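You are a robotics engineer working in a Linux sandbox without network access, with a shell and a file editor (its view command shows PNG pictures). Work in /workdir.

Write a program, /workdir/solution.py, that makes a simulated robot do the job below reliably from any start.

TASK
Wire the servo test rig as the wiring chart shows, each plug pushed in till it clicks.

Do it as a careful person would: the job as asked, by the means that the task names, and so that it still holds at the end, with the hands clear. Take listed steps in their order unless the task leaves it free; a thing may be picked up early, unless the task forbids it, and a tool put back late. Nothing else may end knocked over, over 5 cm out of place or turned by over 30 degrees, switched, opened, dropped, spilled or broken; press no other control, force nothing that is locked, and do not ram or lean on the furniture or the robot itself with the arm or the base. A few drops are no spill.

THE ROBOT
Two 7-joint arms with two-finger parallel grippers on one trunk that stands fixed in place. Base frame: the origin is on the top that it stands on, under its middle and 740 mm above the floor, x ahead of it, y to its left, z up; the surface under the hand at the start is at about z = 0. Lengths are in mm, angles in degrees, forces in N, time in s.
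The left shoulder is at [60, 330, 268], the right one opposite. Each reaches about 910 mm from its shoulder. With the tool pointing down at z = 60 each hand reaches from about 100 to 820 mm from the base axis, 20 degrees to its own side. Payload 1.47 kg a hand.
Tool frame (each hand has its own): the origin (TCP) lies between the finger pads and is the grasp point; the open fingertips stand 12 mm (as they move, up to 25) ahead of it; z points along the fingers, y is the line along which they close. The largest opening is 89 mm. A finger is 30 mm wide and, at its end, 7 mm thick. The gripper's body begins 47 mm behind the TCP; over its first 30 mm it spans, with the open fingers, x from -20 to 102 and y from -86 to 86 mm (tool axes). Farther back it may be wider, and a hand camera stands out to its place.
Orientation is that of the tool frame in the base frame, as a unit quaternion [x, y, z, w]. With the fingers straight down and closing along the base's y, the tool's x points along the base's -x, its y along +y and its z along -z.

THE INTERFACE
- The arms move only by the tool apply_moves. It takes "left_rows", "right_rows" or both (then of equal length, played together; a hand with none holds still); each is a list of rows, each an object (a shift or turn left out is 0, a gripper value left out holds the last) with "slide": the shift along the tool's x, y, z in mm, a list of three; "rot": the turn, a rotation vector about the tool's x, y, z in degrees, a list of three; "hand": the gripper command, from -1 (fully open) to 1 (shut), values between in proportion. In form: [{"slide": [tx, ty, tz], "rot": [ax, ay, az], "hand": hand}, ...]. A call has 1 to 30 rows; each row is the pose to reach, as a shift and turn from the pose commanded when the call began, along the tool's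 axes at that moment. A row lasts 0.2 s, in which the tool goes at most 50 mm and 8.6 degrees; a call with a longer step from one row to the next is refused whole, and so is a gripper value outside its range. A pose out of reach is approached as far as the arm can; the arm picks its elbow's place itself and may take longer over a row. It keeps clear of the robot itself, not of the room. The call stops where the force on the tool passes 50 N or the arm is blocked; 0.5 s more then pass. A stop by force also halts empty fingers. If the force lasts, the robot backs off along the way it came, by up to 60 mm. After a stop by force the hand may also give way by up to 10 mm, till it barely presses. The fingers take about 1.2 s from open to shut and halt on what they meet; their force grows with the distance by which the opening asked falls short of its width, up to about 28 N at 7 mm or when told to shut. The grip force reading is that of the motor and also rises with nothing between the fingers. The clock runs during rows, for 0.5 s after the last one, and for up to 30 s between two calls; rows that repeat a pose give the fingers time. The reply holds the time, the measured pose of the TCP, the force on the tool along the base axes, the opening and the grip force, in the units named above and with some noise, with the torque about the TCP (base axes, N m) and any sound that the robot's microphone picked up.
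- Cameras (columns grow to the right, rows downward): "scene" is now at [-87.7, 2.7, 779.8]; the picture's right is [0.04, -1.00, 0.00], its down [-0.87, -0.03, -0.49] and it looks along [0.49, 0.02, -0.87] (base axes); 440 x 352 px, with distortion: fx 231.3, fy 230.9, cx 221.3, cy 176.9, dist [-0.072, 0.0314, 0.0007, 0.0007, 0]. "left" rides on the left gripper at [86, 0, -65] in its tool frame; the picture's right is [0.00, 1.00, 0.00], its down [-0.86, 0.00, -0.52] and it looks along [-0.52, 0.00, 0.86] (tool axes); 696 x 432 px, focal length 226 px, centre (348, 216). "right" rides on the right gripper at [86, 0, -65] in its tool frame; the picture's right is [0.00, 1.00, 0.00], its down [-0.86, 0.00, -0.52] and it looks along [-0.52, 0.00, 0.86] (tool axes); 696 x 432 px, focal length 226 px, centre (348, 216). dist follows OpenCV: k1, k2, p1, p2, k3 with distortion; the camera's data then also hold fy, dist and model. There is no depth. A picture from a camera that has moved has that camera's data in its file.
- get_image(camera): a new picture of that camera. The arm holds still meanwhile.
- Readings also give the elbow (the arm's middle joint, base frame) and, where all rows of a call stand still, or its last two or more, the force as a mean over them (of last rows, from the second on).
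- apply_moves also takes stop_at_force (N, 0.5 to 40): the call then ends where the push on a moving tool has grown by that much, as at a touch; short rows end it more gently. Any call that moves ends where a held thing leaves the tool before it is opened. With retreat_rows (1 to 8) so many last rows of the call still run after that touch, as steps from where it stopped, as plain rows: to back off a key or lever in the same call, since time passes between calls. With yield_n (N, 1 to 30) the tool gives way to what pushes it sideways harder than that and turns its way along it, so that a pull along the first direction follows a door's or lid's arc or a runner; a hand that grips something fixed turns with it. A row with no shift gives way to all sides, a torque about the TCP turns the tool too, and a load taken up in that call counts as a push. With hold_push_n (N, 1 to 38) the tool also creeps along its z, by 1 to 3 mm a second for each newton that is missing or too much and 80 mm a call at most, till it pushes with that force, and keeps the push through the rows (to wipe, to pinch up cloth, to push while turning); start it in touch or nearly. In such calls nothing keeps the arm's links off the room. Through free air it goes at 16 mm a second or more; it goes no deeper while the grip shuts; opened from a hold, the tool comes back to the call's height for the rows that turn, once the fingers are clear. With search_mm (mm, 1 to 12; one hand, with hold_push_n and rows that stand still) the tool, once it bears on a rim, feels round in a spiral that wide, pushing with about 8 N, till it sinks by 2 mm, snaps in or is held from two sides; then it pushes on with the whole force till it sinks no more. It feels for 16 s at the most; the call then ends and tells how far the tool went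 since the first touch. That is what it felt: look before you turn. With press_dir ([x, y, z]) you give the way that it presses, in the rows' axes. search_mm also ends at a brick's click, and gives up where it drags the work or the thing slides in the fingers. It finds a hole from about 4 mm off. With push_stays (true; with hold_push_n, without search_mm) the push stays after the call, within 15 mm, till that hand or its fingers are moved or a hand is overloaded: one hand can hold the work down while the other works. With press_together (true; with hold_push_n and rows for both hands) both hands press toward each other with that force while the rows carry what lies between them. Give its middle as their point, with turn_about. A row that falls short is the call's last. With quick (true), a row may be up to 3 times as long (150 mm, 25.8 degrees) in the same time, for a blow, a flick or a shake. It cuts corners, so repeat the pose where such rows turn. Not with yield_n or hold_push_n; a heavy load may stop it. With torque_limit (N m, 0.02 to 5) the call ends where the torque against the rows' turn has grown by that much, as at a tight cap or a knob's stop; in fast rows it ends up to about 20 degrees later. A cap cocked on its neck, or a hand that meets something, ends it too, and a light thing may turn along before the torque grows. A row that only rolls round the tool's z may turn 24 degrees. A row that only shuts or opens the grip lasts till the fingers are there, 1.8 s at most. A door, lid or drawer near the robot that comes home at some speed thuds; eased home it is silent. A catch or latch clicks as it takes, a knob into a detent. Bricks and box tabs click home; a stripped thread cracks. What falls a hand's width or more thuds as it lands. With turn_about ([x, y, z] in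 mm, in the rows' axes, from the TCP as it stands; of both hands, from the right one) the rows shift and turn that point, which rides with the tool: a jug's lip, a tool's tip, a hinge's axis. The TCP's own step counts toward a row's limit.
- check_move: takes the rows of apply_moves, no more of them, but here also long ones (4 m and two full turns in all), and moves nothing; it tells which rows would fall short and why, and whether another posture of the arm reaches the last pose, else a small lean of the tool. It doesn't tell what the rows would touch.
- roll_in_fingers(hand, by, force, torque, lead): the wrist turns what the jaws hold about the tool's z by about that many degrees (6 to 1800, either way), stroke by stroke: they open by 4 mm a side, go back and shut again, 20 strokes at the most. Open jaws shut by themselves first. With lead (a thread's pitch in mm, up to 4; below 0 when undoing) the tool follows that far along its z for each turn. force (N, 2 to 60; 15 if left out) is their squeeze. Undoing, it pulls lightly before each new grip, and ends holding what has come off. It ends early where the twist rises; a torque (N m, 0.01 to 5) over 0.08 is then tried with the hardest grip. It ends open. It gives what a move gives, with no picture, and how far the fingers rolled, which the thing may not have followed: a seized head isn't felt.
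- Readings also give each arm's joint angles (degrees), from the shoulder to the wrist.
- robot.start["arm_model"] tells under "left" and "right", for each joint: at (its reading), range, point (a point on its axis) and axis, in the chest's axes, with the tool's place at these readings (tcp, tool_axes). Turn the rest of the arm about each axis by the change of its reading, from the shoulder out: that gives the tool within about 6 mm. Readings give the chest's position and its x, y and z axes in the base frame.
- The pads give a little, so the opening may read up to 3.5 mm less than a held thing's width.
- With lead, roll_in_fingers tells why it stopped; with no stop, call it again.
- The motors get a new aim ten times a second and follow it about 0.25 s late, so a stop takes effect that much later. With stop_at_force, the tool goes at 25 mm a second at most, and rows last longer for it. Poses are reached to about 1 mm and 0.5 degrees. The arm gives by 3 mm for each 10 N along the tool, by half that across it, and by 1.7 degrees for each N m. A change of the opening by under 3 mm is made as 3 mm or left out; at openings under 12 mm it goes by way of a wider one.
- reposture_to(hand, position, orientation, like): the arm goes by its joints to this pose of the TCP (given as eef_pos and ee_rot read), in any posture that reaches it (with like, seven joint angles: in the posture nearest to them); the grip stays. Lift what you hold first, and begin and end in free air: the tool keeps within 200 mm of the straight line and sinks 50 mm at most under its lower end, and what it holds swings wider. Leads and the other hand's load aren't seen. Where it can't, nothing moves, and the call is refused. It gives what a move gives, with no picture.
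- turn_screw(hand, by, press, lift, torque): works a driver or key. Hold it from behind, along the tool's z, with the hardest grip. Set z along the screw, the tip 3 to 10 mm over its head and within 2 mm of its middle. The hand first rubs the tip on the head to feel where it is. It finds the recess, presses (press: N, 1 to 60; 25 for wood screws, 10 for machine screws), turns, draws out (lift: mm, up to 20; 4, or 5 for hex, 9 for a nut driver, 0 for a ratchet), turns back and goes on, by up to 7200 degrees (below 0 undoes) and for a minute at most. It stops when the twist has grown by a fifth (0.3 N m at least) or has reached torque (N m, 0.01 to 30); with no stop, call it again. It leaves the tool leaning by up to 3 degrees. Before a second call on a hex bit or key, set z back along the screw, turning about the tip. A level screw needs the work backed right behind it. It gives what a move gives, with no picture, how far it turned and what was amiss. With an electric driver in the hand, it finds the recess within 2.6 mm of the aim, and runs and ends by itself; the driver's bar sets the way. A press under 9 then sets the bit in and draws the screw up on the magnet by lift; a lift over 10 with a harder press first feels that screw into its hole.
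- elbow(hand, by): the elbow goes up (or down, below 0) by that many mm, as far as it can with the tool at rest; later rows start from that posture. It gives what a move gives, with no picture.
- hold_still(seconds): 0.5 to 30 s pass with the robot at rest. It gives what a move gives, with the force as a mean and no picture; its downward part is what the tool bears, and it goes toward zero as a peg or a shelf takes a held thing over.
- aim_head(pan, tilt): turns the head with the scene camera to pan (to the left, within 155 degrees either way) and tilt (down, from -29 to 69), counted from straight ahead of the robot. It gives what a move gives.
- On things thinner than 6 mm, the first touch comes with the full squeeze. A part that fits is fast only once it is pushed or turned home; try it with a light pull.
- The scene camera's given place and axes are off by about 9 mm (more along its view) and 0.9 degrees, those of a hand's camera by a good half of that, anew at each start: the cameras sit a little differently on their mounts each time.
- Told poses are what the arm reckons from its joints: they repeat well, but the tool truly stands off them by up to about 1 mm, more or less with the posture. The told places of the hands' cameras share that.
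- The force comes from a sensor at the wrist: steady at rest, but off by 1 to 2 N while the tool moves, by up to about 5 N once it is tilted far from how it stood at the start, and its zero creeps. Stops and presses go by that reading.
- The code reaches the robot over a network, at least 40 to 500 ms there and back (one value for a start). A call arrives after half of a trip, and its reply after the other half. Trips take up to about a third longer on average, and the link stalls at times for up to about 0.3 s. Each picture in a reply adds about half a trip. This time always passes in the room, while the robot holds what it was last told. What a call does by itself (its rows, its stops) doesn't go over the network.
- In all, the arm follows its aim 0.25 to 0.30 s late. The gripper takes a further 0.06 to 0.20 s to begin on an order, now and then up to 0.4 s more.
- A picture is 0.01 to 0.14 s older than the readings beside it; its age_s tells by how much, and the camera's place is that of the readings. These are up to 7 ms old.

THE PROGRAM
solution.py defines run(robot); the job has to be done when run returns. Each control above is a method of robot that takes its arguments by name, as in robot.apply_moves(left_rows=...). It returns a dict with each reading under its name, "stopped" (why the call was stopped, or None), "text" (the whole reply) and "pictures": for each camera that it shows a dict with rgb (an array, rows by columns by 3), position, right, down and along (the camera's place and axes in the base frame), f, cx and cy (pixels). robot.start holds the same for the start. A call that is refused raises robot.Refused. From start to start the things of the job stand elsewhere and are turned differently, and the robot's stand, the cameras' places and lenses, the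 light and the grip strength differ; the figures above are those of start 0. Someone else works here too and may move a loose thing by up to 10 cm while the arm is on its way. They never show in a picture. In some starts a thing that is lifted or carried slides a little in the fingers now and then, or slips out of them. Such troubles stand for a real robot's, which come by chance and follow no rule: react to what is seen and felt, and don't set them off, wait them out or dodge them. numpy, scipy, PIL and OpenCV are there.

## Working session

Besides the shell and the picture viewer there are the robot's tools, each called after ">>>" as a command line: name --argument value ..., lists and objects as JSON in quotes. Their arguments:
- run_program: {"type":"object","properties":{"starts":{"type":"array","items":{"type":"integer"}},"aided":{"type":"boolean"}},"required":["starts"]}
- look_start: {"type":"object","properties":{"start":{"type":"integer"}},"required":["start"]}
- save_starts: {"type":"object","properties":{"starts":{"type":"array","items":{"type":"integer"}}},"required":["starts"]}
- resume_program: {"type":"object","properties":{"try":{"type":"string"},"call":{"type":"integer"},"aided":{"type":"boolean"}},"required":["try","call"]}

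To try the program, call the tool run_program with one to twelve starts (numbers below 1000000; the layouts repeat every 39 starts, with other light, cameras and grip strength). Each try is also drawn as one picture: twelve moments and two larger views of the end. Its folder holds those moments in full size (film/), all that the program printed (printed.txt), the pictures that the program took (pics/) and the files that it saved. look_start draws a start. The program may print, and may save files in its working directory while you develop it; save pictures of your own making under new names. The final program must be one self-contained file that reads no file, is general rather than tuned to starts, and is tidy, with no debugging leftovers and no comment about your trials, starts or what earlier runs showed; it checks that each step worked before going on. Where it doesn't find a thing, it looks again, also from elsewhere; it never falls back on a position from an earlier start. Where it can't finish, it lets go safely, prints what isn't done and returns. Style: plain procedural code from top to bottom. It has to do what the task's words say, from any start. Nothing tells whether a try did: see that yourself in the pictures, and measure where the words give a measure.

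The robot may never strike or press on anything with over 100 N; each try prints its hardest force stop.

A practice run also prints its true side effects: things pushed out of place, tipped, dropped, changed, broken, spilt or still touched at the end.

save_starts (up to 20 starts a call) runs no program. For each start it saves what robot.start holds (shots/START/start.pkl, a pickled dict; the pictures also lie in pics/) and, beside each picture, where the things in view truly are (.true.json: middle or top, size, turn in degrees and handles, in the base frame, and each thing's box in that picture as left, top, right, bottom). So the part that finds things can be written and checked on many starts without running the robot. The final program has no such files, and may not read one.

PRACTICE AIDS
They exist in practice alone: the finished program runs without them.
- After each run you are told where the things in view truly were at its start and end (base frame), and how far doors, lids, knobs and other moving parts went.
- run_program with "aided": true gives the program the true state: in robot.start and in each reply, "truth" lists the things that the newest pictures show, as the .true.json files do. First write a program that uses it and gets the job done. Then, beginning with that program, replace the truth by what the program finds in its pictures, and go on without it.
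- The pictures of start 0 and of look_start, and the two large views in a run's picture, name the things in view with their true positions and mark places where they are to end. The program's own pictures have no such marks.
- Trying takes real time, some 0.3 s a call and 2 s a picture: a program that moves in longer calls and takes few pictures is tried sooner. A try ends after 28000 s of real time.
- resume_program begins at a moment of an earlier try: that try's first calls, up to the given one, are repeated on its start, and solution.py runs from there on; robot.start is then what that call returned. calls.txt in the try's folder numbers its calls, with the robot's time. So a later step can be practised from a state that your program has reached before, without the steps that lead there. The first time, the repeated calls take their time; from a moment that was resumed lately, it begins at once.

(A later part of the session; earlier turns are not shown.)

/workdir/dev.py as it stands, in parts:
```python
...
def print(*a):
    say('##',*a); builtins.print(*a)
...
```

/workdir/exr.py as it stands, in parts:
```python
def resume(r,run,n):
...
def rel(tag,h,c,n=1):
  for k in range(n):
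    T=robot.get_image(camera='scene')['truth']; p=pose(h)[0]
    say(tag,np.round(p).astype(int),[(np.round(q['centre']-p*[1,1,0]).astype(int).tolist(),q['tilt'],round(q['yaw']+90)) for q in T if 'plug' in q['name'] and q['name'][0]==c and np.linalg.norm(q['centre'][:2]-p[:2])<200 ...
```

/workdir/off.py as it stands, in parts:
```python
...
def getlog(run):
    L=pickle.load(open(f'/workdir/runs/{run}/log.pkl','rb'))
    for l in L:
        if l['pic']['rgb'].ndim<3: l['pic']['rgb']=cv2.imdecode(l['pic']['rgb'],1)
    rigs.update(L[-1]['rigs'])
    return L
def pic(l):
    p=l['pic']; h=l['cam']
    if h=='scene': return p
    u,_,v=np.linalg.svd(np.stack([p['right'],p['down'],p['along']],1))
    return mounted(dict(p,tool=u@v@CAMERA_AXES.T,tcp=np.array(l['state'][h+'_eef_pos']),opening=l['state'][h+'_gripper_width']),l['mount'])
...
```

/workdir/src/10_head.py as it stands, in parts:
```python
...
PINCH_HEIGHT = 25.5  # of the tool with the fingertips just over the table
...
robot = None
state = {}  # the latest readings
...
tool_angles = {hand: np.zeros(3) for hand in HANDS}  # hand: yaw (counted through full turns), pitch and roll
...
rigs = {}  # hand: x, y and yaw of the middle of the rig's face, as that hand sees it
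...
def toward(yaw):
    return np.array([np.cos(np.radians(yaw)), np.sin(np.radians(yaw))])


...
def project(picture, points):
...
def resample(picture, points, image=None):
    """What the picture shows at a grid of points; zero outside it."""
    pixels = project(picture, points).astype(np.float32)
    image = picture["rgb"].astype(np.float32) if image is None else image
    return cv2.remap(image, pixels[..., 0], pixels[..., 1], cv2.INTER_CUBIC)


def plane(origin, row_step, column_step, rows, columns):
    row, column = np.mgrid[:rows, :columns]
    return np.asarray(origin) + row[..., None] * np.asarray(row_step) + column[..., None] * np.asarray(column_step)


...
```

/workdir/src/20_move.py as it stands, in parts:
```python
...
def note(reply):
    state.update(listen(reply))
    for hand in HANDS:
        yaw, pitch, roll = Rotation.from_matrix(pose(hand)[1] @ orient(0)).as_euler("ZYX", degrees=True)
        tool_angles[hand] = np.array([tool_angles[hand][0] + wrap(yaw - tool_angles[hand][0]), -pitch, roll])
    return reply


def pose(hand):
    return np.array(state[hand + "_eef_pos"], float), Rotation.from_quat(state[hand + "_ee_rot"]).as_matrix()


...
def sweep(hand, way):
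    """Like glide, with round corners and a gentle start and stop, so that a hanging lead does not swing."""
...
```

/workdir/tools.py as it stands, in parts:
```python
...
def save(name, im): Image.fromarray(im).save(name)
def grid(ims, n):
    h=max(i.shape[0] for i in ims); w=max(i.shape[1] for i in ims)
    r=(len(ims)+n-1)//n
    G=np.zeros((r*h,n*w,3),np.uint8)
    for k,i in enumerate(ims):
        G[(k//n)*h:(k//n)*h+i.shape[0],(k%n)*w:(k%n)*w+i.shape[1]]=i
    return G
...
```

```bash
cd /workdir && cat src/60_job.py dev.py mk.sh ev.py exr.py lg.sh
```

```text
# ---------------------------------------------------------------- the job


def in_the_way(leads, line):
    """Whether this line's lead is in disorder, touches that of an earlier line or lies where such a one goes."""
    lead = leads[line]
    back, left = from_rig(rigs["right"], lead["outline"])
    return (not lead["plugs"]
            or any(((back < 180) & (left > SOCKETS[second][0] - 25)).any() for _, second in CHART[:line])
            or any(cdist(lead["outline"], other["outline"]).min() < 6 or left_of(lead) > left_of(other)
                   for earlier, other in leads.items() if earlier < line))


def lay_out(leads, line):
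    others = [lead["outline"] for other, lead in leads.items() if other != line]
    loops = [by_rig(rigs["right"], back, SOCKETS[name][0]) for name in seated for back in range(40, 190, 10)]
    move_lead(leads[line], HOMES[line], np.vstack([*others, *loops, *SHOULDER.values()]))


def clear_ways(lines):
    """Lay aside every lead that would get in the way of an earlier one. Returns where the leads then lie."""
    leads, moves = find_loose_leads(lines), dict.fromkeys(lines, 0)
    while blocking := [line for line in lines if moves[line] < 4 and in_the_way(leads, line)]:
        lay_out(leads, blocking[-1])
        moves[blocking[-1]] += 1
        leads = find_loose_leads(lines)
    return leads


def plug_in(plug, heading, name):
    """Take a plug from the table and plug it in, turning it from heading to the socket's direction.

    False if the plug lies where no hand can take it.
    """
    front, place = by_rig(rigs["right"], 50, SOCKETS[name][0]), plug["place"] - GRASP_BACK * toward(heading)
    options = {hand: arm_room(hand, [(place, heading), (front, 0)]) for hand in HANDS}
    hand = max(HANDS, key=lambda hand: min(options[hand][0], 30) - np.linalg.norm(front - SHOULDER[hand]) / 100)
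    room, turns = options[hand]
    say('plug_in', name, np.round(plug["place"]), round(heading), round(room), hand, 'clear', rig_clearance(place, heading))
    if room < 0 or rig_clearance(place, heading) < 3:
        return False
    width, yaw, aside = grasp(hand, plug, heading + turns), rigs[hand][2] + turns, by_rig(rigs[hand], 100, SOCKETS[name][0])
    if not width:
        return True
    if width < (PLUG_WIDTH + PLUG_HEIGHT) / 2 and plug["colour"] != "red":
        roll_over(hand, aside)
    elif carry(hand, name, yaw) and push_in(hand, name, yaw):
        seated.add(name)
        let_go(hand, 28)
    else:
        put_down(hand, aside)
        let_go(hand, 28)
    return True


def press_again(name, gap):
    """Take a plug where it sits in its socket and push it home."""
    hand = hand_for(SOCKETS[name][0])
    place = by_rig(rigs[hand], gap + PLUG_LENGTH / 2 + GRASP_BACK, SOCKETS[name][0])
    yaw = rigs[hand][2] + arm_room(hand, [(place, 0)])[1]
    if travel(hand, place, TRAVEL_HEIGHT, yaw):
        fingers(hand, 28)
        if lower(hand, place, yaw, GRASP_HEIGHT + SOCKET_HEIGHT - PLUG_HEIGHT / 2) and fingers(hand, 0) > 12:
            if press(hand, yaw) or gap < 2:
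                seated.add(name)
        let_go(hand, 28)


def check_line(line):
    """Look at a line's sockets, push home what is not quite in and forget what has come out."""
    for name, gap in plug_gaps(CHART[line]).items():
        if gap is None or gap > 4:
            seated.discard(name)
        if gap is not None and name not in seated:
            press_again(name, gap)


def first_end(line, tries):
    """Plug in that end of the loose lead which pulls the other after it. Returns where the other will then be."""
    names, leads = CHART[line], clear_ways(range(line, len(CHART)))
    lead, middle = leads[line], (SOCKETS[names[0]][0] + SOCKETS[names[1]][0]) / 2
    first = int(left_of(lead) > middle)
    if not lead["plugs"] or tries % 4 == 3 or not plug_in(lead["plugs"][first], lead["plugs"][first]["heading"], names[first]):
        lay_out(leads, line)
    return middle + np.clip(left_of(lead) - middle, -120, 120)


def second_end(line, tries, left):
    """Plug in the loose end of the half plugged lead, which is expected near left."""
    fixed, name = CHART[line] if CHART[line][0] in seated else CHART[line][::-1]
    lead = find_half_plugged(fixed, left)
    outward = 45 * np.sign(SOCKETS[name][0] - SOCKETS[fixed][0])
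    if not lead["plugs"] or tries % 4 == 3 or not plug_in(lead["plugs"][0], outward + wrap(lead["plugs"][0]["heading"] - outward), name):
        draw_end(lead, fixed, name)


def wire(line):
    """Plug both ends of a line's lead in."""
    names, tries = set(CHART[line]), [0, 0]
    left = np.mean([SOCKETS[name][0] for name in names])
    while (done := len(names & seated)) < 2:
        if tries[done] == 12:
            raise Unfinished("no plug goes into " + " or ".join(sorted(names - seated)))
        if done:
            second_end(line, tries[done], left)
        else:
            left = first_end(line, tries[done])
        tries[done] += 1
        if len(names & seated) != 1 or done:
            check_line(line)


def run(given):
    global robot
    robot = given
    note(robot.start)
    try:
        for hand in HANDS:
            calibrate(hand)
        for _ in range(3):
            for line in range(len(CHART)):
                wire(line)
            for line in reversed(range(len(CHART))):
                check_line(line)
            if len(seated) == len(SOCKETS):
                break
    except (Unfinished, robot.Refused) as reason:
        print("Stopped:", reason)
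        for hand in HANDS:
            fingers(hand, 28)
    for hand in HANDS:
        park(hand)
    missing = [name for name in SOCKETS if name not in seated]
    print("Not plugged: " + ", ".join(missing) if missing else "All ten plugs have clicked home.")

# ======== development wrapper
import pickle, time, traceback, builtins
_OUT=open('log.txt','w'); LOG=[]; TAG=['']
def say(*a): builtins.print(*a,file=_OUT,flush=True)
def print(*a):
    say('##',*a); builtins.print(*a)
_STD=['time','chest','head','left_','right_','left joints','right joints','stops so far']
class Spy:
    def __init__(s,r): s.r=r; s.start=r.start; s.Refused=r.Refused; s.n=0
    def __getattr__(s,name):
        f=getattr(s.r,name)
        def g(**kw):
            import sys
            fr=sys._getframe(1); names=[]
            while fr and len(names)<4 and fr.f_code.co_name!='run': names+=[fr.f_code.co_name]*(fr.f_code.co_name[0]!='<'); fr=fr.f_back
            where='<'.join(names); s.n+=1
            try: r=f(**kw)
            except s.Refused as e:
                say(s.n,where,name,"REFUSED",str(e)[:200],str(kw)[:400]); raise
            if name=='get_image':
                c=kw['camera']; p=dict(r['pictures'][c]); p['rgb']=cv2.imencode('.png',p['rgb'])[1]
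                LOG.append(dict(tag=where,cam=c,pic=p,state={k:v for k,v in state.items() if k not in('pictures','arm_model','truth')},truth=r.get('truth'),mount=mounts.get(c),rigs=dict(rigs),n=s.n))
                say(s.n,where,'PIC',len(LOG)-1,c)
            elif name=='check_move': say(s.n,where,'check',r['text'][:160])
            elif name!='hold_still' or 'heard' in r['text']:
                h=kw.get('hand') or ('left' if 'left_rows' in kw else 'right')
                extra=[l[:150].split('; the commanded')[0].replace('the %s tool went since the first touch: '%h,'').replace('stopped in row 5 (%s hand): it sank and bears again, or is held from two sides'%h,'sank') for l in r['text'].split('\n') if not any(l.startswith(x) for x in _STD)]
                R=Rotation.from_quat(r[h+'_ee_rot']).as_matrix()
                say(s.n,where,h[0],*r[h+'_eef_pos'],'yaw %d'%yaw_of(-R[:,0])+(' pitch %.1f'%np.degrees(np.arcsin(-R[2,0])) if abs(R[2,0])>0.012 else ''),'F',*r[h+'_wrist_force'],'w',r[h+'_gripper_width'],r[h+'_grip_force'],'j',*np.round(r[h+'_joint angles']).astype(int)[[0,2,6]],'t',r['time'],('ELBOW %s'%r[h+'_elbow'] if r[h+'_elbow'][2]<400 else ''),extra or '')
            return r
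        return g
_run=run
def run(r):
    try: _run(Spy(r))
    except Exception:
        say(traceback.format_exc()); builtins.print(traceback.format_exc()[-600:])
    finally: pickle.dump(LOG,open('log.pkl','wb'))
#!/bin/bash
cd /workdir; cat src/*.py $1 dev.py > solution.py; python3 -m py_compile solution.py
import sys,re,glob
# compact story of a run: decisions, pushes and anything unusual
for run in sys.argv[1:]:
  for d in sorted(glob.glob('/workdir/runs/'+run)):
    print('==',d.split('/')[-1]); out=[]; pic=None
    for l in open(d+'/log.txt'):
        l=l.strip().replace('np.float64','').replace('np.float32','').replace('array','')
        m=re.match(r'(\d+) (\S+) PIC (\d+)',l)
        if m:
            pic=m[3]
            if 'survey' in m[2] and (not out or not out[-1].startswith('S')): out.append('S'+pic)
            continue
        if l.startswith('pinch'): out.append('\n  '+re.sub(r' +',' ',l[:90].replace('.',''))+' @'+pic); continue
        if l.startswith('survey'):
            c=[int(x) for x in re.findall(r'\d+',l)]; out.append('(%d,%d)'%(len(c),max(c+[0]))); continue
        if l.startswith('gaps'):
            g=[x.split(':')[1].strip(' }()') for x in l.split(',')]
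            if any(x=='None' or abs(float(x))>2.5 for x in g): out.append('gaps'+','.join(g)+'@'+pic)
            continue
        if l.startswith('plug_in'):
            w=re.match(r'plug_in (.*?) (\[.*?\]) (\S+) .* (left|right) clear (\S+)',l); out.append('\n  %s %s h%s %s c%d @%s'%(w[1],w[2].replace('.',''),w[3],w[4][0],float(w[5]),pic)); continue
        if l.startswith('tail'):
            if int(l.split()[1])>33: out.append('tail'+l.split()[1])
            continue
        if l.startswith('##'): out.append('\n  '+l[:100]); continue
        if not l[:1].isdigit(): out.append('\n  '+l[:150]); continue
        n,where=l.split()[:2]
        if 'its limit' in l: out.append('LIMIT#'+n)
        if 'heard' in l and 'snap' not in l: out.append('HEARD#'+n+re.search(r'heard:[^\']*',l)[0])
        if where.startswith('press<'):
            g=re.search(r"\['(\[.*?\])",l); out.append('ok' if 'snap' in l else 'push#%s%s'%(n,(g[1] if g else '').replace(' ','')))
        elif where.startswith('fingers<') and re.search(r' w (\S+) (2\d|3\d)\.',l):
            w=float(re.search(r' w (\S+)',l)[1])
            if not (16<w<18 or 2.5<w<4.5): out.append('WIDTH#%s:%s'%(n,w))
        elif 'REFUSED' in l: out.append('REFUSED#%s(%s)'%(n,where[:30]))
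        elif 'check' in l.split()[2]:
            if 'every row' not in l: out.append('SHORT#'+n)
        elif l.endswith(']') and "['" in l and not where.startswith('fingers<let_go'):
            out.append('\n   !#%s %s %s F%s %s'%(n,where[:32],' '.join(l.split()[2:8]),re.search(r' F (\S+ \S+ \S+)',l)[1],l[l.index("['"):][:150]))
        elif 'ELBOW' in l and float(l.split('ELBOW')[1].strip(' []').split(',')[2].split(']')[0])<250: out.append('ELBOW#'+n)
    print(' '.join(out))
def resume(r,run,n):
    "restore the program's state as it was at call n of a run"
    global robot
    import pickle
    robot=r; note(r.start)
    L=pickle.load(open(f'/workdir/runs/{run}/log.pkl','rb'))
    rigs.update(L[-1]['rigs'])
    for l in L:
        if l['mount'] is not None: mounts[l['cam']]=l['mount']
    for h in HANDS:
        p=pose(h)[0]
        if abs(p[1])>500 and p[2]>280: parked.add(h)
        t=twist(h,p,tool_angles[h][0]); j=state[h+'_joint angles'][6]+180
        tool_angles[h][0]+=SIDE[h]*360*round((j-t)/360)
def tell(tag,c='',cam='scene'):
    T=robot.get_image(camera=cam)['truth']
    say(tag,[(q['name'][0],np.round(q['centre']).astype(int).tolist(),q['tilt'],round(q['yaw']+90),q['foot_top_z']) for q in T if 'plug' in q['name'] and (q['name'][0] in c or not c)])
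def rel(tag,h,c,n=1):
  for k in range(n):
    T=robot.get_image(camera='scene')['truth']; p=pose(h)[0]
    say(tag,np.round(p).astype(int),[(np.round(q['centre']-p*[1,1,0]).astype(int).tolist(),q['tilt'],round(q['yaw']+90)) for q in T if 'plug' in q['name'] and q['name'][0]==c and np.linalg.norm(q['centre'][:2]-p[:2])<200])
#!/bin/bash
# brief log
grep -v -E '^[0-9]+ (reposture<hop|glide<hop|glide<calibrate|look<calibrate|glide<rise|fingers<view)' /workdir/runs/$1/log.txt | sed -e 's/<table_maps//; s/<wire//; s/<clear_ways//; s/np.float64//g' | cut -c1-${2:-230}
```

```bash
cd /workdir && cat ex9.py && cat tmp/v2.py && cat tmp/v7.py && ls runs | tail -20 && python3 ev.py '025_start9' '025_start32'
```

```text
def run(r):
    resume(r,'025_start9',0); hand='right'
    place, yaw = pose(hand)[0][:2], tool_angles[hand][0]; last=-85
    goal=np.array([253,-599]); outward=toward(5); onward=toward(5); hang=190
    up = [[*(place + ahead * onward), height, yaw] for ahead, height in ((0, 60), (20, 120), (60, 190), (70, hang + 90))]
    down = [[*(goal + ahead * outward), height, last]
            for ahead, height in ((hang + 25, hang + 90), (hang + 15, hang + 42), (hang - 75, hang), (0, PINCH_HEIGHT + 3.5))]
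    lane = rigs[hand][0] - 140
    across = [[lane, *up[-1][1:]], [lane, *down[0][1:]], down[0]]
    sweep(hand,up); rel('up',hand,'b',4)
    sweep(hand,across); rel('across',hand,'b',6)
    sweep(hand,down[1:]); rel('down',hand,'b')
exec(open('/workdir/off.py').read())
ims=[]
for a in sys.argv[1:]:
    r,a=a.split(':'); L=getlog(r)
    i,j=map(int,(a+'-'+a).split('-')[:2]) if a[0]!='S' else (int(a[1:]),int(a[1:])+4)
    t=map_table([pic(l) for l in L[i:j+1]])
    leads=[];singles=[]
    for c in HOLE:
        x=find_leads(t,c); leads+=x; singles+=[p for p in find_plugs(t,c) if not any(np.allclose(p['place'],q['place']) for l in x for q in l['plugs'])]
    print(r,a,[(l['colour'],round(l['cost'])) for l in leads],[(p['colour'],p['place'],round(p['heading']),round(float(p['quality']),2)) for p in singles])
    im=draw(t,leads,singles)[70:-40]
    if im.shape[1]>1300: im=im[:,150:-110]
    im=np.ascontiguousarray(im); cv2.putText(im,r+':'+a,(5,20),0,0.6,(0,0,255),2); ims.append(im)
tools.save('tmp/v2.png',tools.grid(ims,1 if max(i.shape[1] for i in ims)>700 else 2))
exec(open('/workdir/off.py').read())
ims=[]
for a in sys.argv[1:]:
    r,ij,y0,y1=a.split(':'); L=getlog(r); i,j=map(int,(ij+'-'+ij).split('-')[:2])
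    best=np.full((640,2*(int(y1)-int(y0))),np.inf); im=np.zeros(best.shape+(3,),np.float32)
    P=plane([120,int(y0),3],[.5,0,0],[0,.5,0],*best.shape)
    for l in L[i:j+1]:
        p=pic(l); d=np.linalg.norm(P-p['position'],axis=2); ok=(resample(p,P,unhidden(p))>0.99)&(d<best)
        im[ok]=resample(p,P)[ok]; best[ok]=d[ok]
    im=show(np.clip(im*1.2,0,255).astype(np.uint8)); cv2.putText(im,a,(5,630),0,0.6,(0,0,255),2); ims.append(im)
tools.save('tmp/v7.png',tools.grid(ims,2))
019_start0
019_start15
019_start2
019_start31
020_start0
021_start15
022_start0
022_start15
022_start2
022_start22
022_start31
022_start9
023_start2
024_start31
025_start1
025_start20
025_start22
025_start32
025_start4
025_start9
== 025_start9
S20 (5,10) 
  pinch yellow 33 right 0 [232 -87] -103 [ 253 -599] -85 @24 S26 (4,8) S31 (5,30) 
  pinch yellow 21 right 2 [195 41] -50 [ 292 -542] -100 @35 S37 (3,17) S42 (3,29) 
  pinch yellow 33 right 0 [ 300 -518] -126 [ 293 -554] -275 @46 S48 (3,5) S53 (3,6) 
  pinch yellow 33 right 0 [ 315 -509] -155 [ 293 -554] -265 @57 S59 (4,35) S64 (3,9) 
  pinch yellow 33 right 0 [ 388 -498] -11 [ 293 -554] -85 @68 
   !#335 follow<glide<lower<pinch_at r 388.4 -497.3 25.4 yaw -10 F0.0 0.2 0.5 ['stopped in row 4 (right hand): the force on the tool changed by as much as was asked'] S70 (3,23) S75 (3,20) 
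  pinch yellow 33 right 0 [ 392 -471] -41 [ 293 -539] -95 @79 S81 (2,5) S86 (4,24) 
  pinch yellow 31 right 2 [ 309 -588] -229 [ 213 -617] -90 @90 S92 (3,10) S97 (3,10) 
  pinch yellow 33 right 0 [ 364 -713] -160 [ 293 -629] -265 @101 S103 (2,5) S108 (2,5) S113 (2,3) S118 (2,5) 
  ## Stopped: the loose leads cannot all be made out 
  ## Not plugged: battery OUT, stop IN, stop OUT, controller POWER, controller CAMERA, controller BUS,
== 025_start32
S20 (5,5) 
  pinch yellow 33 right 0 [ 172 -163] -83 [ 253 -600] -85 @24 ELBOW#103 ELBOW#104 S26 (5,7) 
  pinch yellow 25 right -10 [247 167] -152 [ 272 -450] -110 @30 S32 (4,7) S37 (4,9) 
  pinch yellow 33 right 0 [ 286 -500] -41 [ 273 -465] -85 @41 S43 (4,5) S48 (4,8) 
  pinch yellow 33 right 0 [ 272 -441] -103 [ 273 -465] -265 @52 S54 (4,6) S59 (4,11) 
  pinch yellow 31 right -2 [ 276 -434] -118 [ 273 -462] -270 @63 S65 (4,5) S70 (4,7) 
  pinch red 31 left 2 [240 16] 140 [192 -43] 80 @74 
   !#376 follow<glide<lower<pinch_at l 239.0 13.5 25.6 yaw 140 F-0.2 -0.4 0.1 ['stopped in row 4 (left hand): the force on the tool changed by as much as was asked'] S76 (5,5) 
  pinch yellow 33 right 0 [ 246 -605] -77 [ 253 -585] -95 @80 S82 (5,5) 
  battery OUT [314 199] h26 l c87 @86 ok 
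  stop IN [320  96] h-58 l c61 @89 ok S93 (4,6) 
  stop OUT [ 275 -142] h-69 l c103 @97 push#524[1.8,0.6,0.8] ok 
  controller POWER [397 194] h116 l c-43 @102 
  pinch red 18 left -21 [372 117] 34 [272 66] 0 @102 gaps2.0,None@104 
  controller POWER [397 194] h116 l c-43 @106 
  pinch red 14 left -17 [357 105] 41 [252 66] 0 @106 gaps2.5,None@108 
  controller POWER [397 194] h118 l c-45 @110 
  pinch red 10 left -13 [342 92] 29 [260 80] -18 @110 gaps2.0,None@112 
  pinch red 6 left -9 [322 86] 181 [269 97] 133 @114 gaps2.0,None@116 
  controller POWER [397 194] h116 l c-43 @118 
  pinch red 2 left -5 [304 93] 145 [279 113] 104 @118 gaps2.0,None@120 
  controller POWER [397 193] h118 l c-45 @122 
  pinch red -2 left -1 [290 105] 129 [291 128] 76 @122 gaps2.5,None@124 
  controller POWER [389 186] h104 l c-16 @126 
  pinch red 2 left -4 [288 94] 123 [279 113] 104 @126 
   !#699 follow<glide<lower<pinch_at l 289.6 95.1 28.9 yaw 122 F-0.1 -0.1 1.9 ['stopped in row 4 (left hand): the force on the tool changed by as much as was asked'] gaps2.5,None@128 
  pinch red -2 left 0 [278 114] 99 [291 128] 76 @130 
   !#725 follow<glide<lower<pinch_at l 278.4 113.7 25.2 yaw 99 F0.0 -0.4 0.4 ['stopped in row 4 (left hand): the force on the tool changed by as much as was asked'] gaps2.5,None@132 
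  controller POWER [390 183] h114 l c-33 @134 
  pinch red 6 left -9 [310 77] 173 [269 97] 133 @134 gaps2.0,None@136 
  controller POWER [390 183] h114 l c-33 @138 
  pinch red -3 left -25 [377 117] 35 [292 66] 0 @138 gaps2.5,None@140 
  controller POWER [390 183] h114 l c-33 @142 
  pinch red -4 left 1 [281 113] 96 [298 134] 61 @142 gaps2.0,None@144 
  pinch red 18 left -21 [374 100] 40 [272 66] 0 @146 gaps2.5,None@148 
  ## Stopped: no plug goes into controller POWER 
  ## Not plugged: controller POWER, controller CAMERA, controller BUS, camera USB, shoulder IN, should
```

>>> resume_program --try "025_start9" --call 100 --aided true

```text
start 9: the program ran to its end; ended at 178 s after 14 calls; force stops 0; side effects: rig lead4 is still touched; picture: runs/026_start9/film.png
truly, at the start (base frame, mm): power lead middle [259.0, 69.0, 4.0]; power plug middle [364.0, 46.0, 7.0], turned -125.0 degrees; power plug middle [316.0, -21.0, 7.0], turned -125.0 degrees; bus lead middle [240.0, 83.0, 3.0]; bus plug middle [304.0, 175.0, 7.0], turned -53.0 degrees; bus plug middle [342.0, 106.0, 7.0], turned -59.0 degrees; camera lead middle [248.0, -330.0, 3.0]; camera plug middle [321.0, -252.0, 7.0], turned -65.0 degrees; camera plug middle [355.0, -325.0, 7.0], turned -65.0 degrees; power lead middle [304.0, 336.0, 3.0]; power plug middle [411.0, 339.0, 7.0], turned -111.0 degrees; power plug middle [382.0, 264.0, 7.0], turned -111.0 degrees; bus lead middle [293.0, -76.0, 3.0]; bus plug middle [390.0, -16.0, 7.0], turned -91.0 degrees; bus plug middle [388.0, -96.0, 7.0], turned -91.0 degrees; wiring chart middle [623.0, -5.0, 133.0], turned -92.0 degrees
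truly, at the end (base frame, mm): power lead middle [257.0, 72.0, 4.0]; power plug middle [364.0, 46.0, 7.0], turned -125.0 degrees; power plug middle [317.0, -9.0, 7.0], turned -118.0 degrees; bus lead middle [240.0, 84.0, 3.0]; bus plug middle [304.0, 175.0, 7.0], turned -53.0 degrees; bus plug middle [342.0, 106.0, 7.0], turned -58.0 degrees; camera lead middle [248.0, -330.0, 3.0]; camera plug middle [321.0, -252.0, 7.0], turned -65.0 degrees; camera plug middle [355.0, -325.0, 7.0], turned -65.0 degrees; power lead middle [304.0, 336.0, 3.0]; power plug middle [411.0, 339.0, 7.0], turned -111.0 degrees; power plug middle [382.0, 264.0, 7.0], turned -111.0 degrees; bus lead middle [305.0, -584.0, 4.0]; bus plug middle [392.0, -517.0, 7.0], turned -96.0 degrees; bus plug middle [410.0, -609.0, 7.0], turned -89.0 degrees; spare wheel middle [450.0, -800.0, 13.0], turned 0.0 degrees
```

```bash
cd /workdir && grep -v PIC runs/026_start9/log.txt | cut -c1-200; python3 tmp/v2.py 025_start9:S20 025_start9:S26 025_start9:S31 025_start9:S37
```

```text
1 follow<sweep r 301.6 -81.0 279.8 yaw -102 F -0.2 -0.2 -0.3 w 3.2 27.8 j 53 -6 -29 t 158.7  
up [302 -81 280] [([40, 187, 7], 90, 32), ([34, 33, 103], 18, -18), ([10, -47, 99], 14, -15)]
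up [302 -81 280] [([40, 187, 7], 90, 32), ([-11, 59, 105], 15, -8), ([-24, -13, 99], 10, -10)]
up [302 -81 280] [([40, 187, 7], 90, 32), ([30, 33, 102], 18, -17), ([6, -47, 99], 14, -14)]
up [302 -81 280] [([40, 187, 7], 90, 32), ([-7, 59, 104], 14, -9), ([-20, -14, 98], 8, -10)]
6 follow<sweep r 467.1 -579.9 279.2 yaw -85 F -0.2 -0.4 -0.1 w 2.8 27.9 j 71 -78 -95 t 167.5  
across [ 467 -580  279] [([21, 51, 103], 15, 1), ([30, -22, 99], 9, 3)]
across [ 467 -580  279] [([-24, 46, 101], 17, 8), ([-18, -36, 98], 13, 7)]
across [ 467 -580  279] [([20, 45, 102], 16, 1), ([28, -31, 98], 11, 3)]
across [ 467 -580  279] [([-14, 49, 101], 14, 6), ([-6, -32, 96], 9, 6)]
across [ 467 -580  279] [([-10, 46, 100], 15, 6), ([-10, -29, 97], 9, 7)]
across [ 467 -580  279] [([12, 49, 101], 14, 3), ([26, -32, 98], 10, 3)]
13 follow<sweep r 253.0 -598.9 29.9 yaw -84 F -0.1 0.2 0.0 w 2.4 28.0 j 30 -92 -99 t 177.3  
down [ 253 -599   30] [([139, 82, 7], 90, -6), ([157, -10, 7], 90, 1)]
025_start9 S20 [('red', 5), ('red', 5), ('black', 2), ('yellow', 10), ('yellow', 8)] []
025_start9 S26 [('red', 5), ('red', 4), ('black', 3), ('yellow', 8)] [('yellow', array([ 336.7, -627.7]), -6, 0.86), ('yellow', array([ 335.6, -467.7]), 16, 0.86)]
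025_start9 S31 [('red', 6), ('red', 6), ('black', 2), ('yellow', 30), ('yellow', 6)] []
025_start9 S37 [('red', 4), ('black', 2), ('yellow', 17)] [('red', array([338.2,   8.2]), -59, 0.7), ('red', array([371.6,  57.1]), -15, 0.76), ('yellow', array([ 336.8, -627.4]), -4, 0.86)]
```

View /workdir/tmp/v2.png

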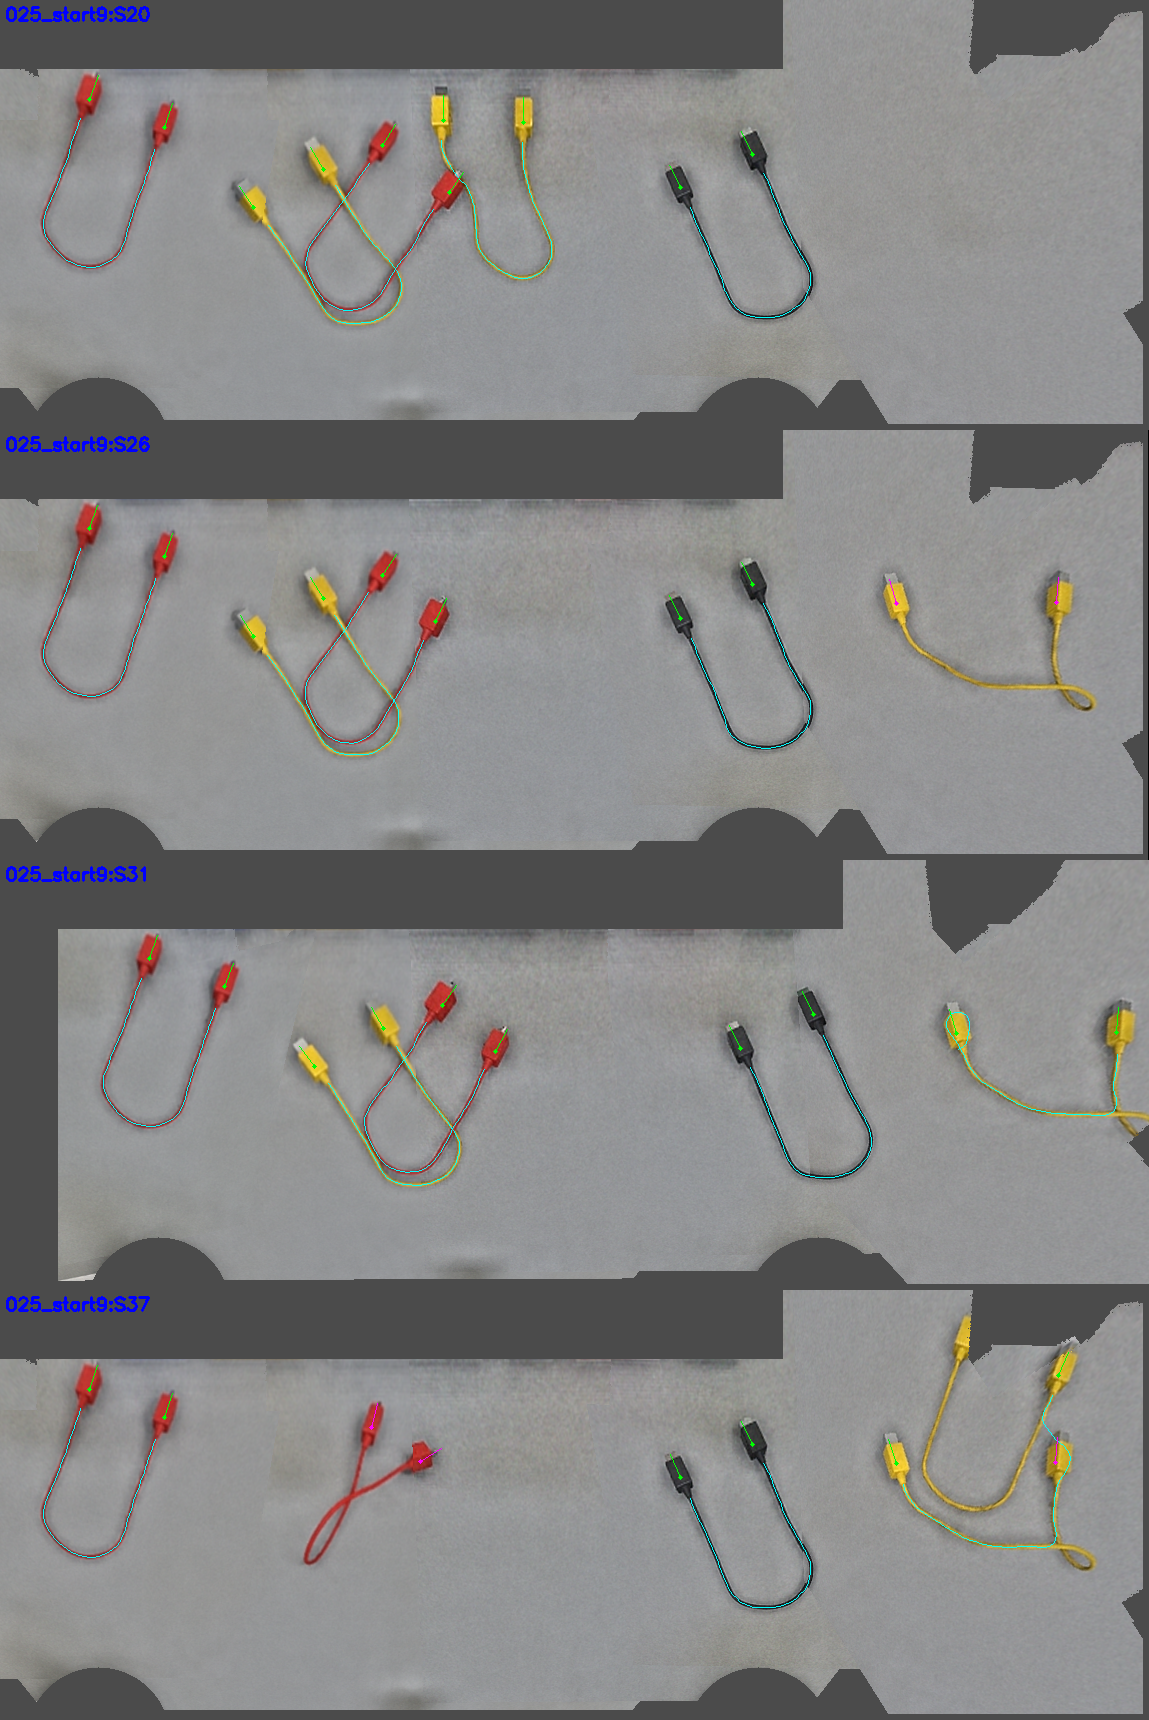

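```bash
cd /workdir && grep -E '^(9[5-9]|10[0-9]|110) ' runs/025_start9/log.txt | cut -c1-220; sed -n 96,108p runs/025_start9/calls.txt | cut -c1-200; cat off.py; ls shots | wc -l
```

```text
95 fingers<pinch_at<pinch<move_lead r 232.6 -87.1 110.7 yaw -102 F -0.3 -0.3 0.1 w 14.0 0.0 j 56 -2 -22 t 143.3  
97 look<pinch_at<pinch<move_lead PIC 25 right
98 follow<glide<lower<pinch_at r 233.5 -87.9 75.4 yaw -102 F -0.1 -0.2 0.0 w 14.0 0.0 j 56 -2 -23 t 146.9  
99 follow<glide<lower<pinch_at r 233.0 -87.4 25.5 yaw -102 F -0.1 -0.2 0.2 w 14.0 0.0 j 56 -2 -23 t 150.1  
100 fingers<pinch_at<pinch<move_lead r 232.9 -87.4 25.4 yaw -102 F -0.1 -0.3 -0.1 w 3.6 28.0 j 56 -2 -23 t 151.8  
101 follow<sweep<move_lead<lay_out r 300.2 -70.0 280.3 yaw -102 F -0.1 -0.4 -0.4 w 3.2 28.2 j 54 -5 -28 t 158.6  
102 follow<sweep<move_lead<lay_out r 465.6 -580.9 277.7 yaw -85 F -0.4 -0.4 -0.2 w 3.2 28.0 j 71 -78 -94 t 165.5  
103 follow<sweep<move_lead<lay_out r 254.5 -600.2 29.1 yaw -84 F 0.1 -0.1 0.7 w 3.2 28.1 j 31 -92 -98 t 172.3  
104 fingers<let_go<move_lead<lay_out r 254.5 -600.2 29.1 yaw -84 F 0.0 -0.2 0.5 w 20.0 0.0 j 31 -92 -98 t 173.6  
105 follow<glide<rise<let_go r 254.2 -598.9 110.0 yaw -84 F -0.5 0.1 0.2 w 20.0 0.1 j 24 -74 -103 t 175.2  
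106 follow<glide<rise<hop r 253.8 -599.5 190.2 yaw -84 F -0.2 0.3 -0.2 w 20.0 0.0 j 22 -61 -106 t 176.8  
107 reposture<hop<travel<view r 237.7 -529.7 189.8 yaw -73 F -0.2 0.0 -0.2 w 20.0 0.1 j -35 -12 -147 t 179.0  
108 follow<glide<hop<travel r 238.4 -528.9 190.3 yaw -58 F 0.0 0.2 0.2 w 20.0 0.1 j -31 -15 -160 t 180.9  
109 fingers<view<survey<find_loose_leads r 238.3 -528.9 190.1 yaw -58 F -0.1 0.1 0.3 w 88.4 0.0 j -31 -15 -160 t 183.2  
96 144.7 s hold_still
97 145.1 s get_image
98 146.9 s apply_moves
99 150.1 s apply_moves
100 151.8 s apply_moves
101 158.6 s apply_moves
102 165.5 s apply_moves
103 172.3 s apply_moves
104 173.6 s apply_moves
105 175.2 s apply_moves
106 176.8 s apply_moves
107 179.0 s reposture_to
108 180.9 s apply_moves
import sys,time,glob,pickle; sys.path.insert(0,'/workdir')
import tools
for f in sorted(glob.glob('/workdir/src/*.py')): exec(compile(open(f).read(),f,'exec'))
np.set_printoptions(suppress=True,linewidth=200,precision=1)
say=lambda *a:None
class _R: start=tools.load(0)
robot=_R
def getlog(run):
    L=pickle.load(open(f'/workdir/runs/{run}/log.pkl','rb'))
    for l in L:
        if l['pic']['rgb'].ndim<3: l['pic']['rgb']=cv2.imdecode(l['pic']['rgb'],1)
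    rigs.update(L[-1]['rigs'])
    return L
def pic(l):
    p=l['pic']; h=l['cam']
    if h=='scene': return p
    u,_,v=np.linalg.svd(np.stack([p['right'],p['down'],p['along']],1))
    return mounted(dict(p,tool=u@v@CAMERA_AXES.T,tcp=np.array(l['state'][h+'_eef_pos']),opening=l['state'][h+'_gripper_width']),l['mount'])
def show(a): return np.ascontiguousarray(a[::-1,::-1])
def rgbmap(t): return np.clip(t['image']*150*np.where(t['seen'],1,0.5)[...,None],0,255).astype(np.uint8)
def shmap(t): return np.clip(np.stack([t['red']+t['yellow'],t['yellow']+0.5*t['black'],t['black']],2)*255,0,255).astype(np.uint8)
def draw(t,leads=(),singles=(),extra=()):
    im=rgbmap(t); c=t['corner']
    P=lambda p:tuple(np.round((np.asarray(p)[:2]-c)[::-1]).astype(int).tolist())
    for l in leads:
        cv2.polylines(im,[np.array([P(p) for p in l['cable']])],False,(0,255,255),1)
    for p,col in [(p,(0,255,0)) for l in leads for p in l['plugs']]+[(p,(255,0,255)) for p in singles]:
        if 'place' in p: cv2.line(im,P(p['place']),P(p['place']+25*toward(p['heading'])),col,1); cv2.circle(im,P(p['place']),2,col,-1)
    for p in extra: cv2.circle(im,P(p),5,(0,0,255),1)
    return show(im)
KN={'red':'p','yellow':'b','black':'c'}
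def err(p,T):
    t=min([t for t in T if 'plug' in t['name'] and t['name'][0]==KN[p['colour']]],key=lambda t:np.linalg.norm(np.array(t['centre'][:2])-p['place']))
    h=t['yaw']+90; d=p['place']-t['centre'][:2]
    return np.array([d@toward(h),d@toward(h+90),wrap(p['heading']-h)])
39
```

```bash
cd /workdir && ls tmp/*.png | head -80; ls start0/pics; cat tools.py; cat shots/9/pics/*scene.true.json 2>/dev/null | head -c 1500
```

```text
tmp/a.png
tmp/b.png
tmp/scene0.png
tmp/scene12.png
tmp/scene24.png
tmp/scene36.png
tmp/v.png
tmp/v1.png
tmp/v2.png
tmp/v4.png
tmp/v5.png
tmp/v6.png
tmp/v7.png
000_left.json
000_left.png
000_right.json
000_right.png
000_scene.json
000_scene.png
import pickle, numpy as np, cv2, json
from PIL import Image
def load(s): return pickle.load(open(f'/workdir/shots/{s}/start.pkl','rb'))
def truth(s):
    return json.load(open(f'/workdir/shots/{s}/pics/000_scene.true.json'))['things']
def save(name, im): Image.fromarray(im).save(name)
def grid(ims, n):
    h=max(i.shape[0] for i in ims); w=max(i.shape[1] for i in ims)
    r=(len(ims)+n-1)//n
    G=np.zeros((r*h,n*w,3),np.uint8)
    for k,i in enumerate(ims):
        G[(k//n)*h:(k//n)*h+i.shape[0],(k%n)*w:(k%n)*w+i.shape[1]]=i
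    return G
def proj(p, P):
    P=np.asarray(P,float); d=P-np.asarray(p['position'])
    x=d@np.asarray(p['right']); y=d@np.asarray(p['down']); z=d@np.asarray(p['along'])
    x=x/z; y=y/z
    if 'dist' in p and p['dist'] is not None:
        k1,k2,p1,p2,k3=p['dist']; r2=x*x+y*y; s=1+k1*r2+k2*r2*r2+k3*r2**3
        x,y=x*s+2*p1*x*y+p2*(r2+2*x*x), y*s+p1*(r2+2*y*y)+2*p2*x*y
    return np.stack([x*p['f']+p['cx'], y*p.get('fy',p['f'])+p['cy']],-1)
def rect(p,o,u,v,nu,nv):
    a,b=np.meshgrid(np.arange(nu),np.arange(nv))
    P=np.asarray(o)+a[...,None]*np.asarray(u)+b[...,None]*np.asarray(v)
    q=proj(p,P).astype(np.float32)
    return cv2.remap(p['rgb'],q[...,0],q[...,1],cv2.INTER_CUBIC)
{"time_s": 0.0, "things": [{"name": "power lead", "centre": [259.0, 69.0, 4.0], "corners": [[246.0, 122.0, 2.0], [199.0, 73.0, 5.0], [298.0, -9.0, 7.0], [346.0, 58.0, 7.0]], "top_z": 7.0, "box": [197, 183, 227, 213]}, {"name": "power plug", "centre": [364.0, 46.0, 7.0], "size": [17.0, 14.0, 48.0], "yaw": -125.0, "tilt": 90, "foot_top_z": [0.0, 14.0], "box": [213, 175, 220, 183]}, {"name": "power plug", "centre": [316.0, -21.0, 7.0], "size": [17.0, 14.0, 48.0], "yaw": -125.0, "tilt": 90, "foot_top_z": [0.0, 14.0], "box": [227, 185, 234, 193]}, {"name": "bus lead", "centre": [240.0, 83.0, 3.0], "corners": [[285.0, 161.0, 7.0], [188.0, 87.0, 2.0], [218.0, 27.0, 2.0], [322.0, 93.0, 7.0]], "top_z": 7.0, "box": [189, 187, 220, 217]}, {"name": "bus plug", "centre": [304.0, 175.0, 7.0], "size": [17.0, 14.0, 51.0], "yaw": -53.0, "tilt": 90, "foot_top_z": [0.0, 14.0], "box": [183, 185, 190, 194]}, {"name": "bus plug", "centre": [342.0, 106.0, 7.0], "size": [17.0, 14.0, 51.0], "yaw": -59.0, "tilt": 90, "foot_top_z": [0.0, 14.0], "box": [199, 178, 206, 187]}, {"name": "camera lead", "centre": [248.0,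 -330.0, 3.0], "corners": [[302.0, -261.0, 7.0], [196.0, -315.0, 2.0], [216.0, -380.0, 2.0], [335.0, -334.0, 7.0]], "top_z": 7.0, "box": [284, 188, 314, 219]}, {"name": "camera plug", "centre": [321.0, -252.0, 7.0], "size": [17.0, 14.0, 47.0], "yaw": -65.0, "tilt": 90, "foot_top_z": [0.0, 14.0], "box": [278, 184, 284, 194]}, {"name": "camera plug", "centre": [355.0, -325.0, 7.0], "size": [17.
```

```bash
cd /workdir && cat > tmp/chart.py <<'E'
exec(open('/workdir/off.py').read())
L=getlog('025_start9')
best=None
for i in (0,2,3,6,8,9,12,13,17):
    l=L[i]
    if l['cam']=='scene': continue
    p=pic(l); print(i,l['tag'],np.round(p['position']),project(p,[623,-5,133]))
ims=[cv2.resize(L[i]['pic']['rgb'],None,fx=1,fy=1) for i in (8,18)]
p=pic(L[8]); a=resample(p,plane([623,200,300],[0,0,-.6],[0,-.6,0],500,700))
p=pic(L[18]); b=resample(p,plane([623,200,300],[0,0,-.6],[0,-.6,0],500,700))
tools.save('tmp/a.png',tools.grid(ims+[np.clip(a,0,255).astype(np.uint8),np.clip(b,0,255).astype(np.uint8)],2))
E
python3 tmp/chart.py
```

```text
0 look<calibrate [214.  60. 365.] [312.3 343.4]
2 look<calibrate [259. 224. 236.] [164.5 429.2]
3 look<calibrate [283. 224. 124.] [175.4 350.5]
6 look<calibrate [297.  75. 131.] [245.1 595.5]
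8 look<calibrate [281.  65. 124.] [299.  348.8]
9 look<calibrate [257.  25. 185.] [322.7 494. ]
12 look<calibrate [ 253. -212.  235.] [522.5 428.6]
13 look<calibrate [ 277. -213.  123.] [513.3 350.1]
17 look<calibrate [ 288. -146.  143.] [343.5 391.1]
```

View /workdir/tmp/a.png

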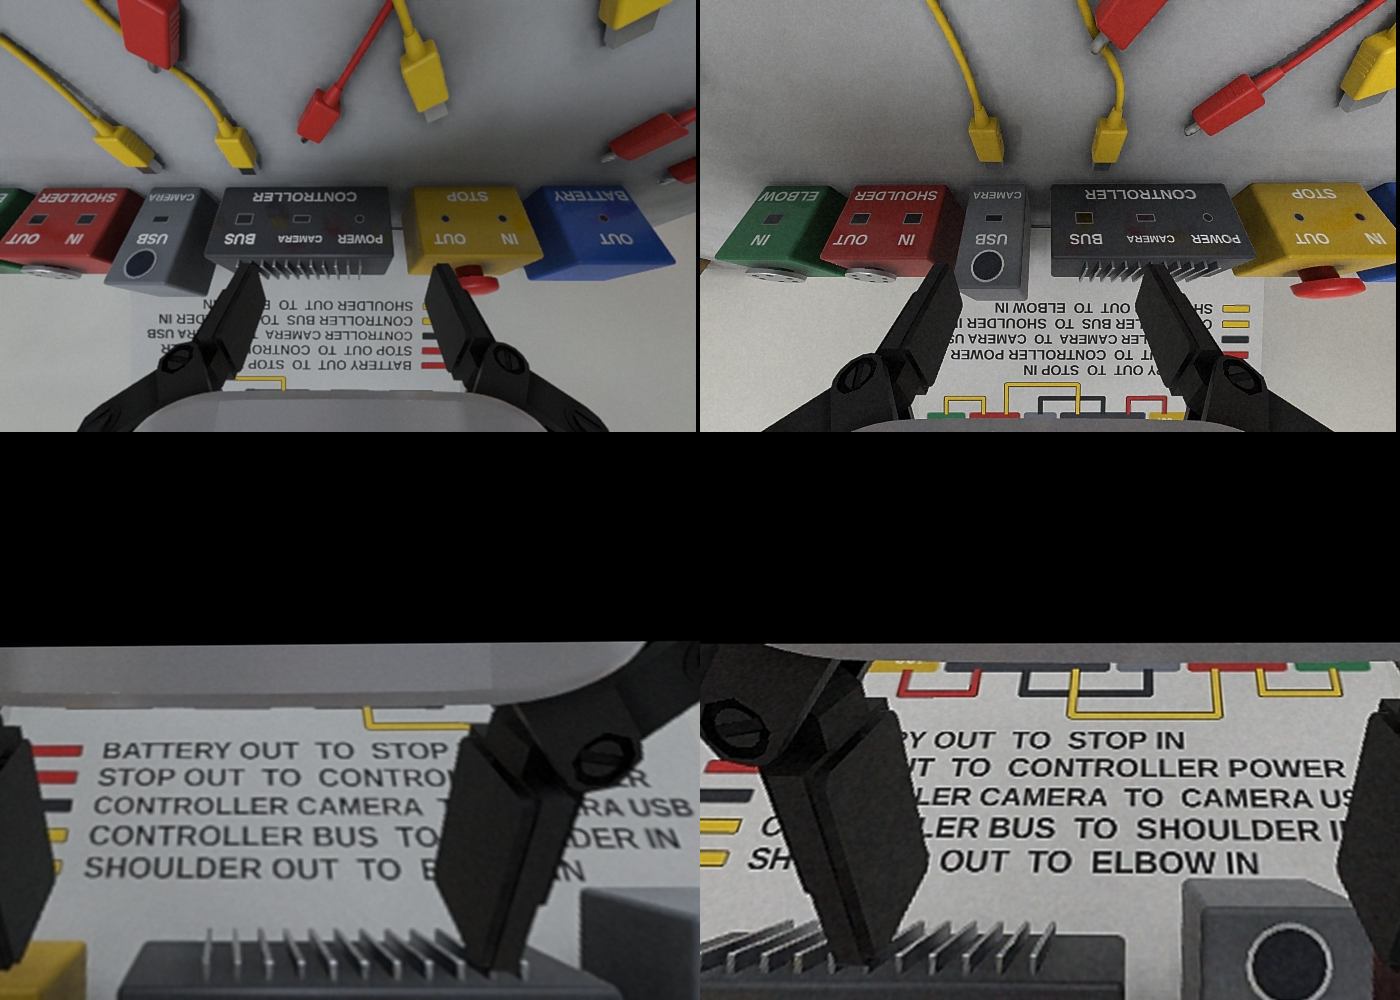

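```bash
cd /workdir && cat > ex9.py <<'E'
def run(r):
    resume(r,'025_start9',0); hand='right'
    place, yaw = pose(hand)[0][:2], tool_angles[hand][0]; last=-85
    goal=np.array([253,-599]); outward=toward(5); onward=toward(14.5); hang=190
    up = [[*(place + ahead * onward), height, yaw] for ahead, height in ((0, 60), (20, 120), (60, 190), (70, hang + 90))]
    down = [[*(goal + ahead * outward), height, last]
            for ahead, height in ((hang + 25, hang + 90), (hang + 15, hang + 42), (hang - 75, hang), (0, PINCH_HEIGHT + 3.5))]
    lane = rigs[hand][0] - 140
    across = [[lane, *up[-1][1:]], [lane, *down[0][1:]], down[0]]
    sweep(hand,up)
    sweep(hand,across)
    for k in range(4):
        rel('across t=%s'%state['time'],hand,'b',4); note(robot.hold_still(seconds=3))
    sweep(hand,down[1:]); rel('down',hand,'b')
E
cat exr.py ex9.py > tmp/ex.py; ./mk.sh tmp/ex.py
```

```text
(no output)
```

>>> resume_program --try "025_start9" --call 100 --aided true

```text
start 9: the program ran to its end; ended at 196 s after 24 calls; force stops 0; side effects: rig lead4 is still touched; picture: runs/027_start9/film.png
truly, at the start (base frame, mm): power lead middle [259.0, 69.0, 4.0]; power plug middle [364.0, 46.0, 7.0], turned -125.0 degrees; power plug middle [316.0, -21.0, 7.0], turned -125.0 degrees; bus lead middle [240.0, 83.0, 3.0]; bus plug middle [304.0, 175.0, 7.0], turned -53.0 degrees; bus plug middle [342.0, 106.0, 7.0], turned -59.0 degrees; camera lead middle [248.0, -330.0, 3.0]; camera plug middle [321.0, -252.0, 7.0], turned -65.0 degrees; camera plug middle [355.0, -325.0, 7.0], turned -65.0 degrees; power lead middle [304.0, 336.0, 3.0]; power plug middle [411.0, 339.0, 7.0], turned -111.0 degrees; power plug middle [382.0,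 264.0, 7.0], turned -111.0 degrees; bus lead middle [293.0, -76.0, 3.0]; bus plug middle [390.0, -16.0, 7.0], turned -91.0 degrees; bus plug middle [388.0, -96.0, 7.0], turned -91.0 degrees; wiring chart middle [623.0, -5.0, 133.0], turned -92.0 degrees
truly, at the end (base frame, mm): power lead middle [257.0, 72.0, 4.0]; power plug middle [364.0, 46.0, 7.0], turned -125.0 degrees; power plug middle [318.0, -8.0, 7.0], turned -117.0 degrees; bus lead middle [240.0, 84.0, 3.0]; bus plug middle [304.0, 175.0, 7.0], turned -53.0 degrees; bus plug middle [342.0, 106.0, 7.0], turned -58.0 degrees; camera lead middle [248.0, -330.0, 3.0]; camera plug middle [321.0, -252.0, 7.0], turned -65.0 degrees; camera plug middle [355.0, -325.0, 7.0], turned -65.0 degrees; power lead middle [304.0, 336.0, 3.0]; power plug middle [411.0, 339.0, 7.0], turned -111.0 degrees; power plug middle [382.0, 264.0, 7.0], turned -111.0 degrees; bus lead middle [314.0, -593.0, 3.0]; bus plug middle [415.0, -551.0, 7.0], turned -102.0 degrees; bus plug middle [410.0, -616.0, 7.0], turned -93.0 degrees; spare wheel middle [450.0, -800.0, 13.0], turned 0.0 degrees
```

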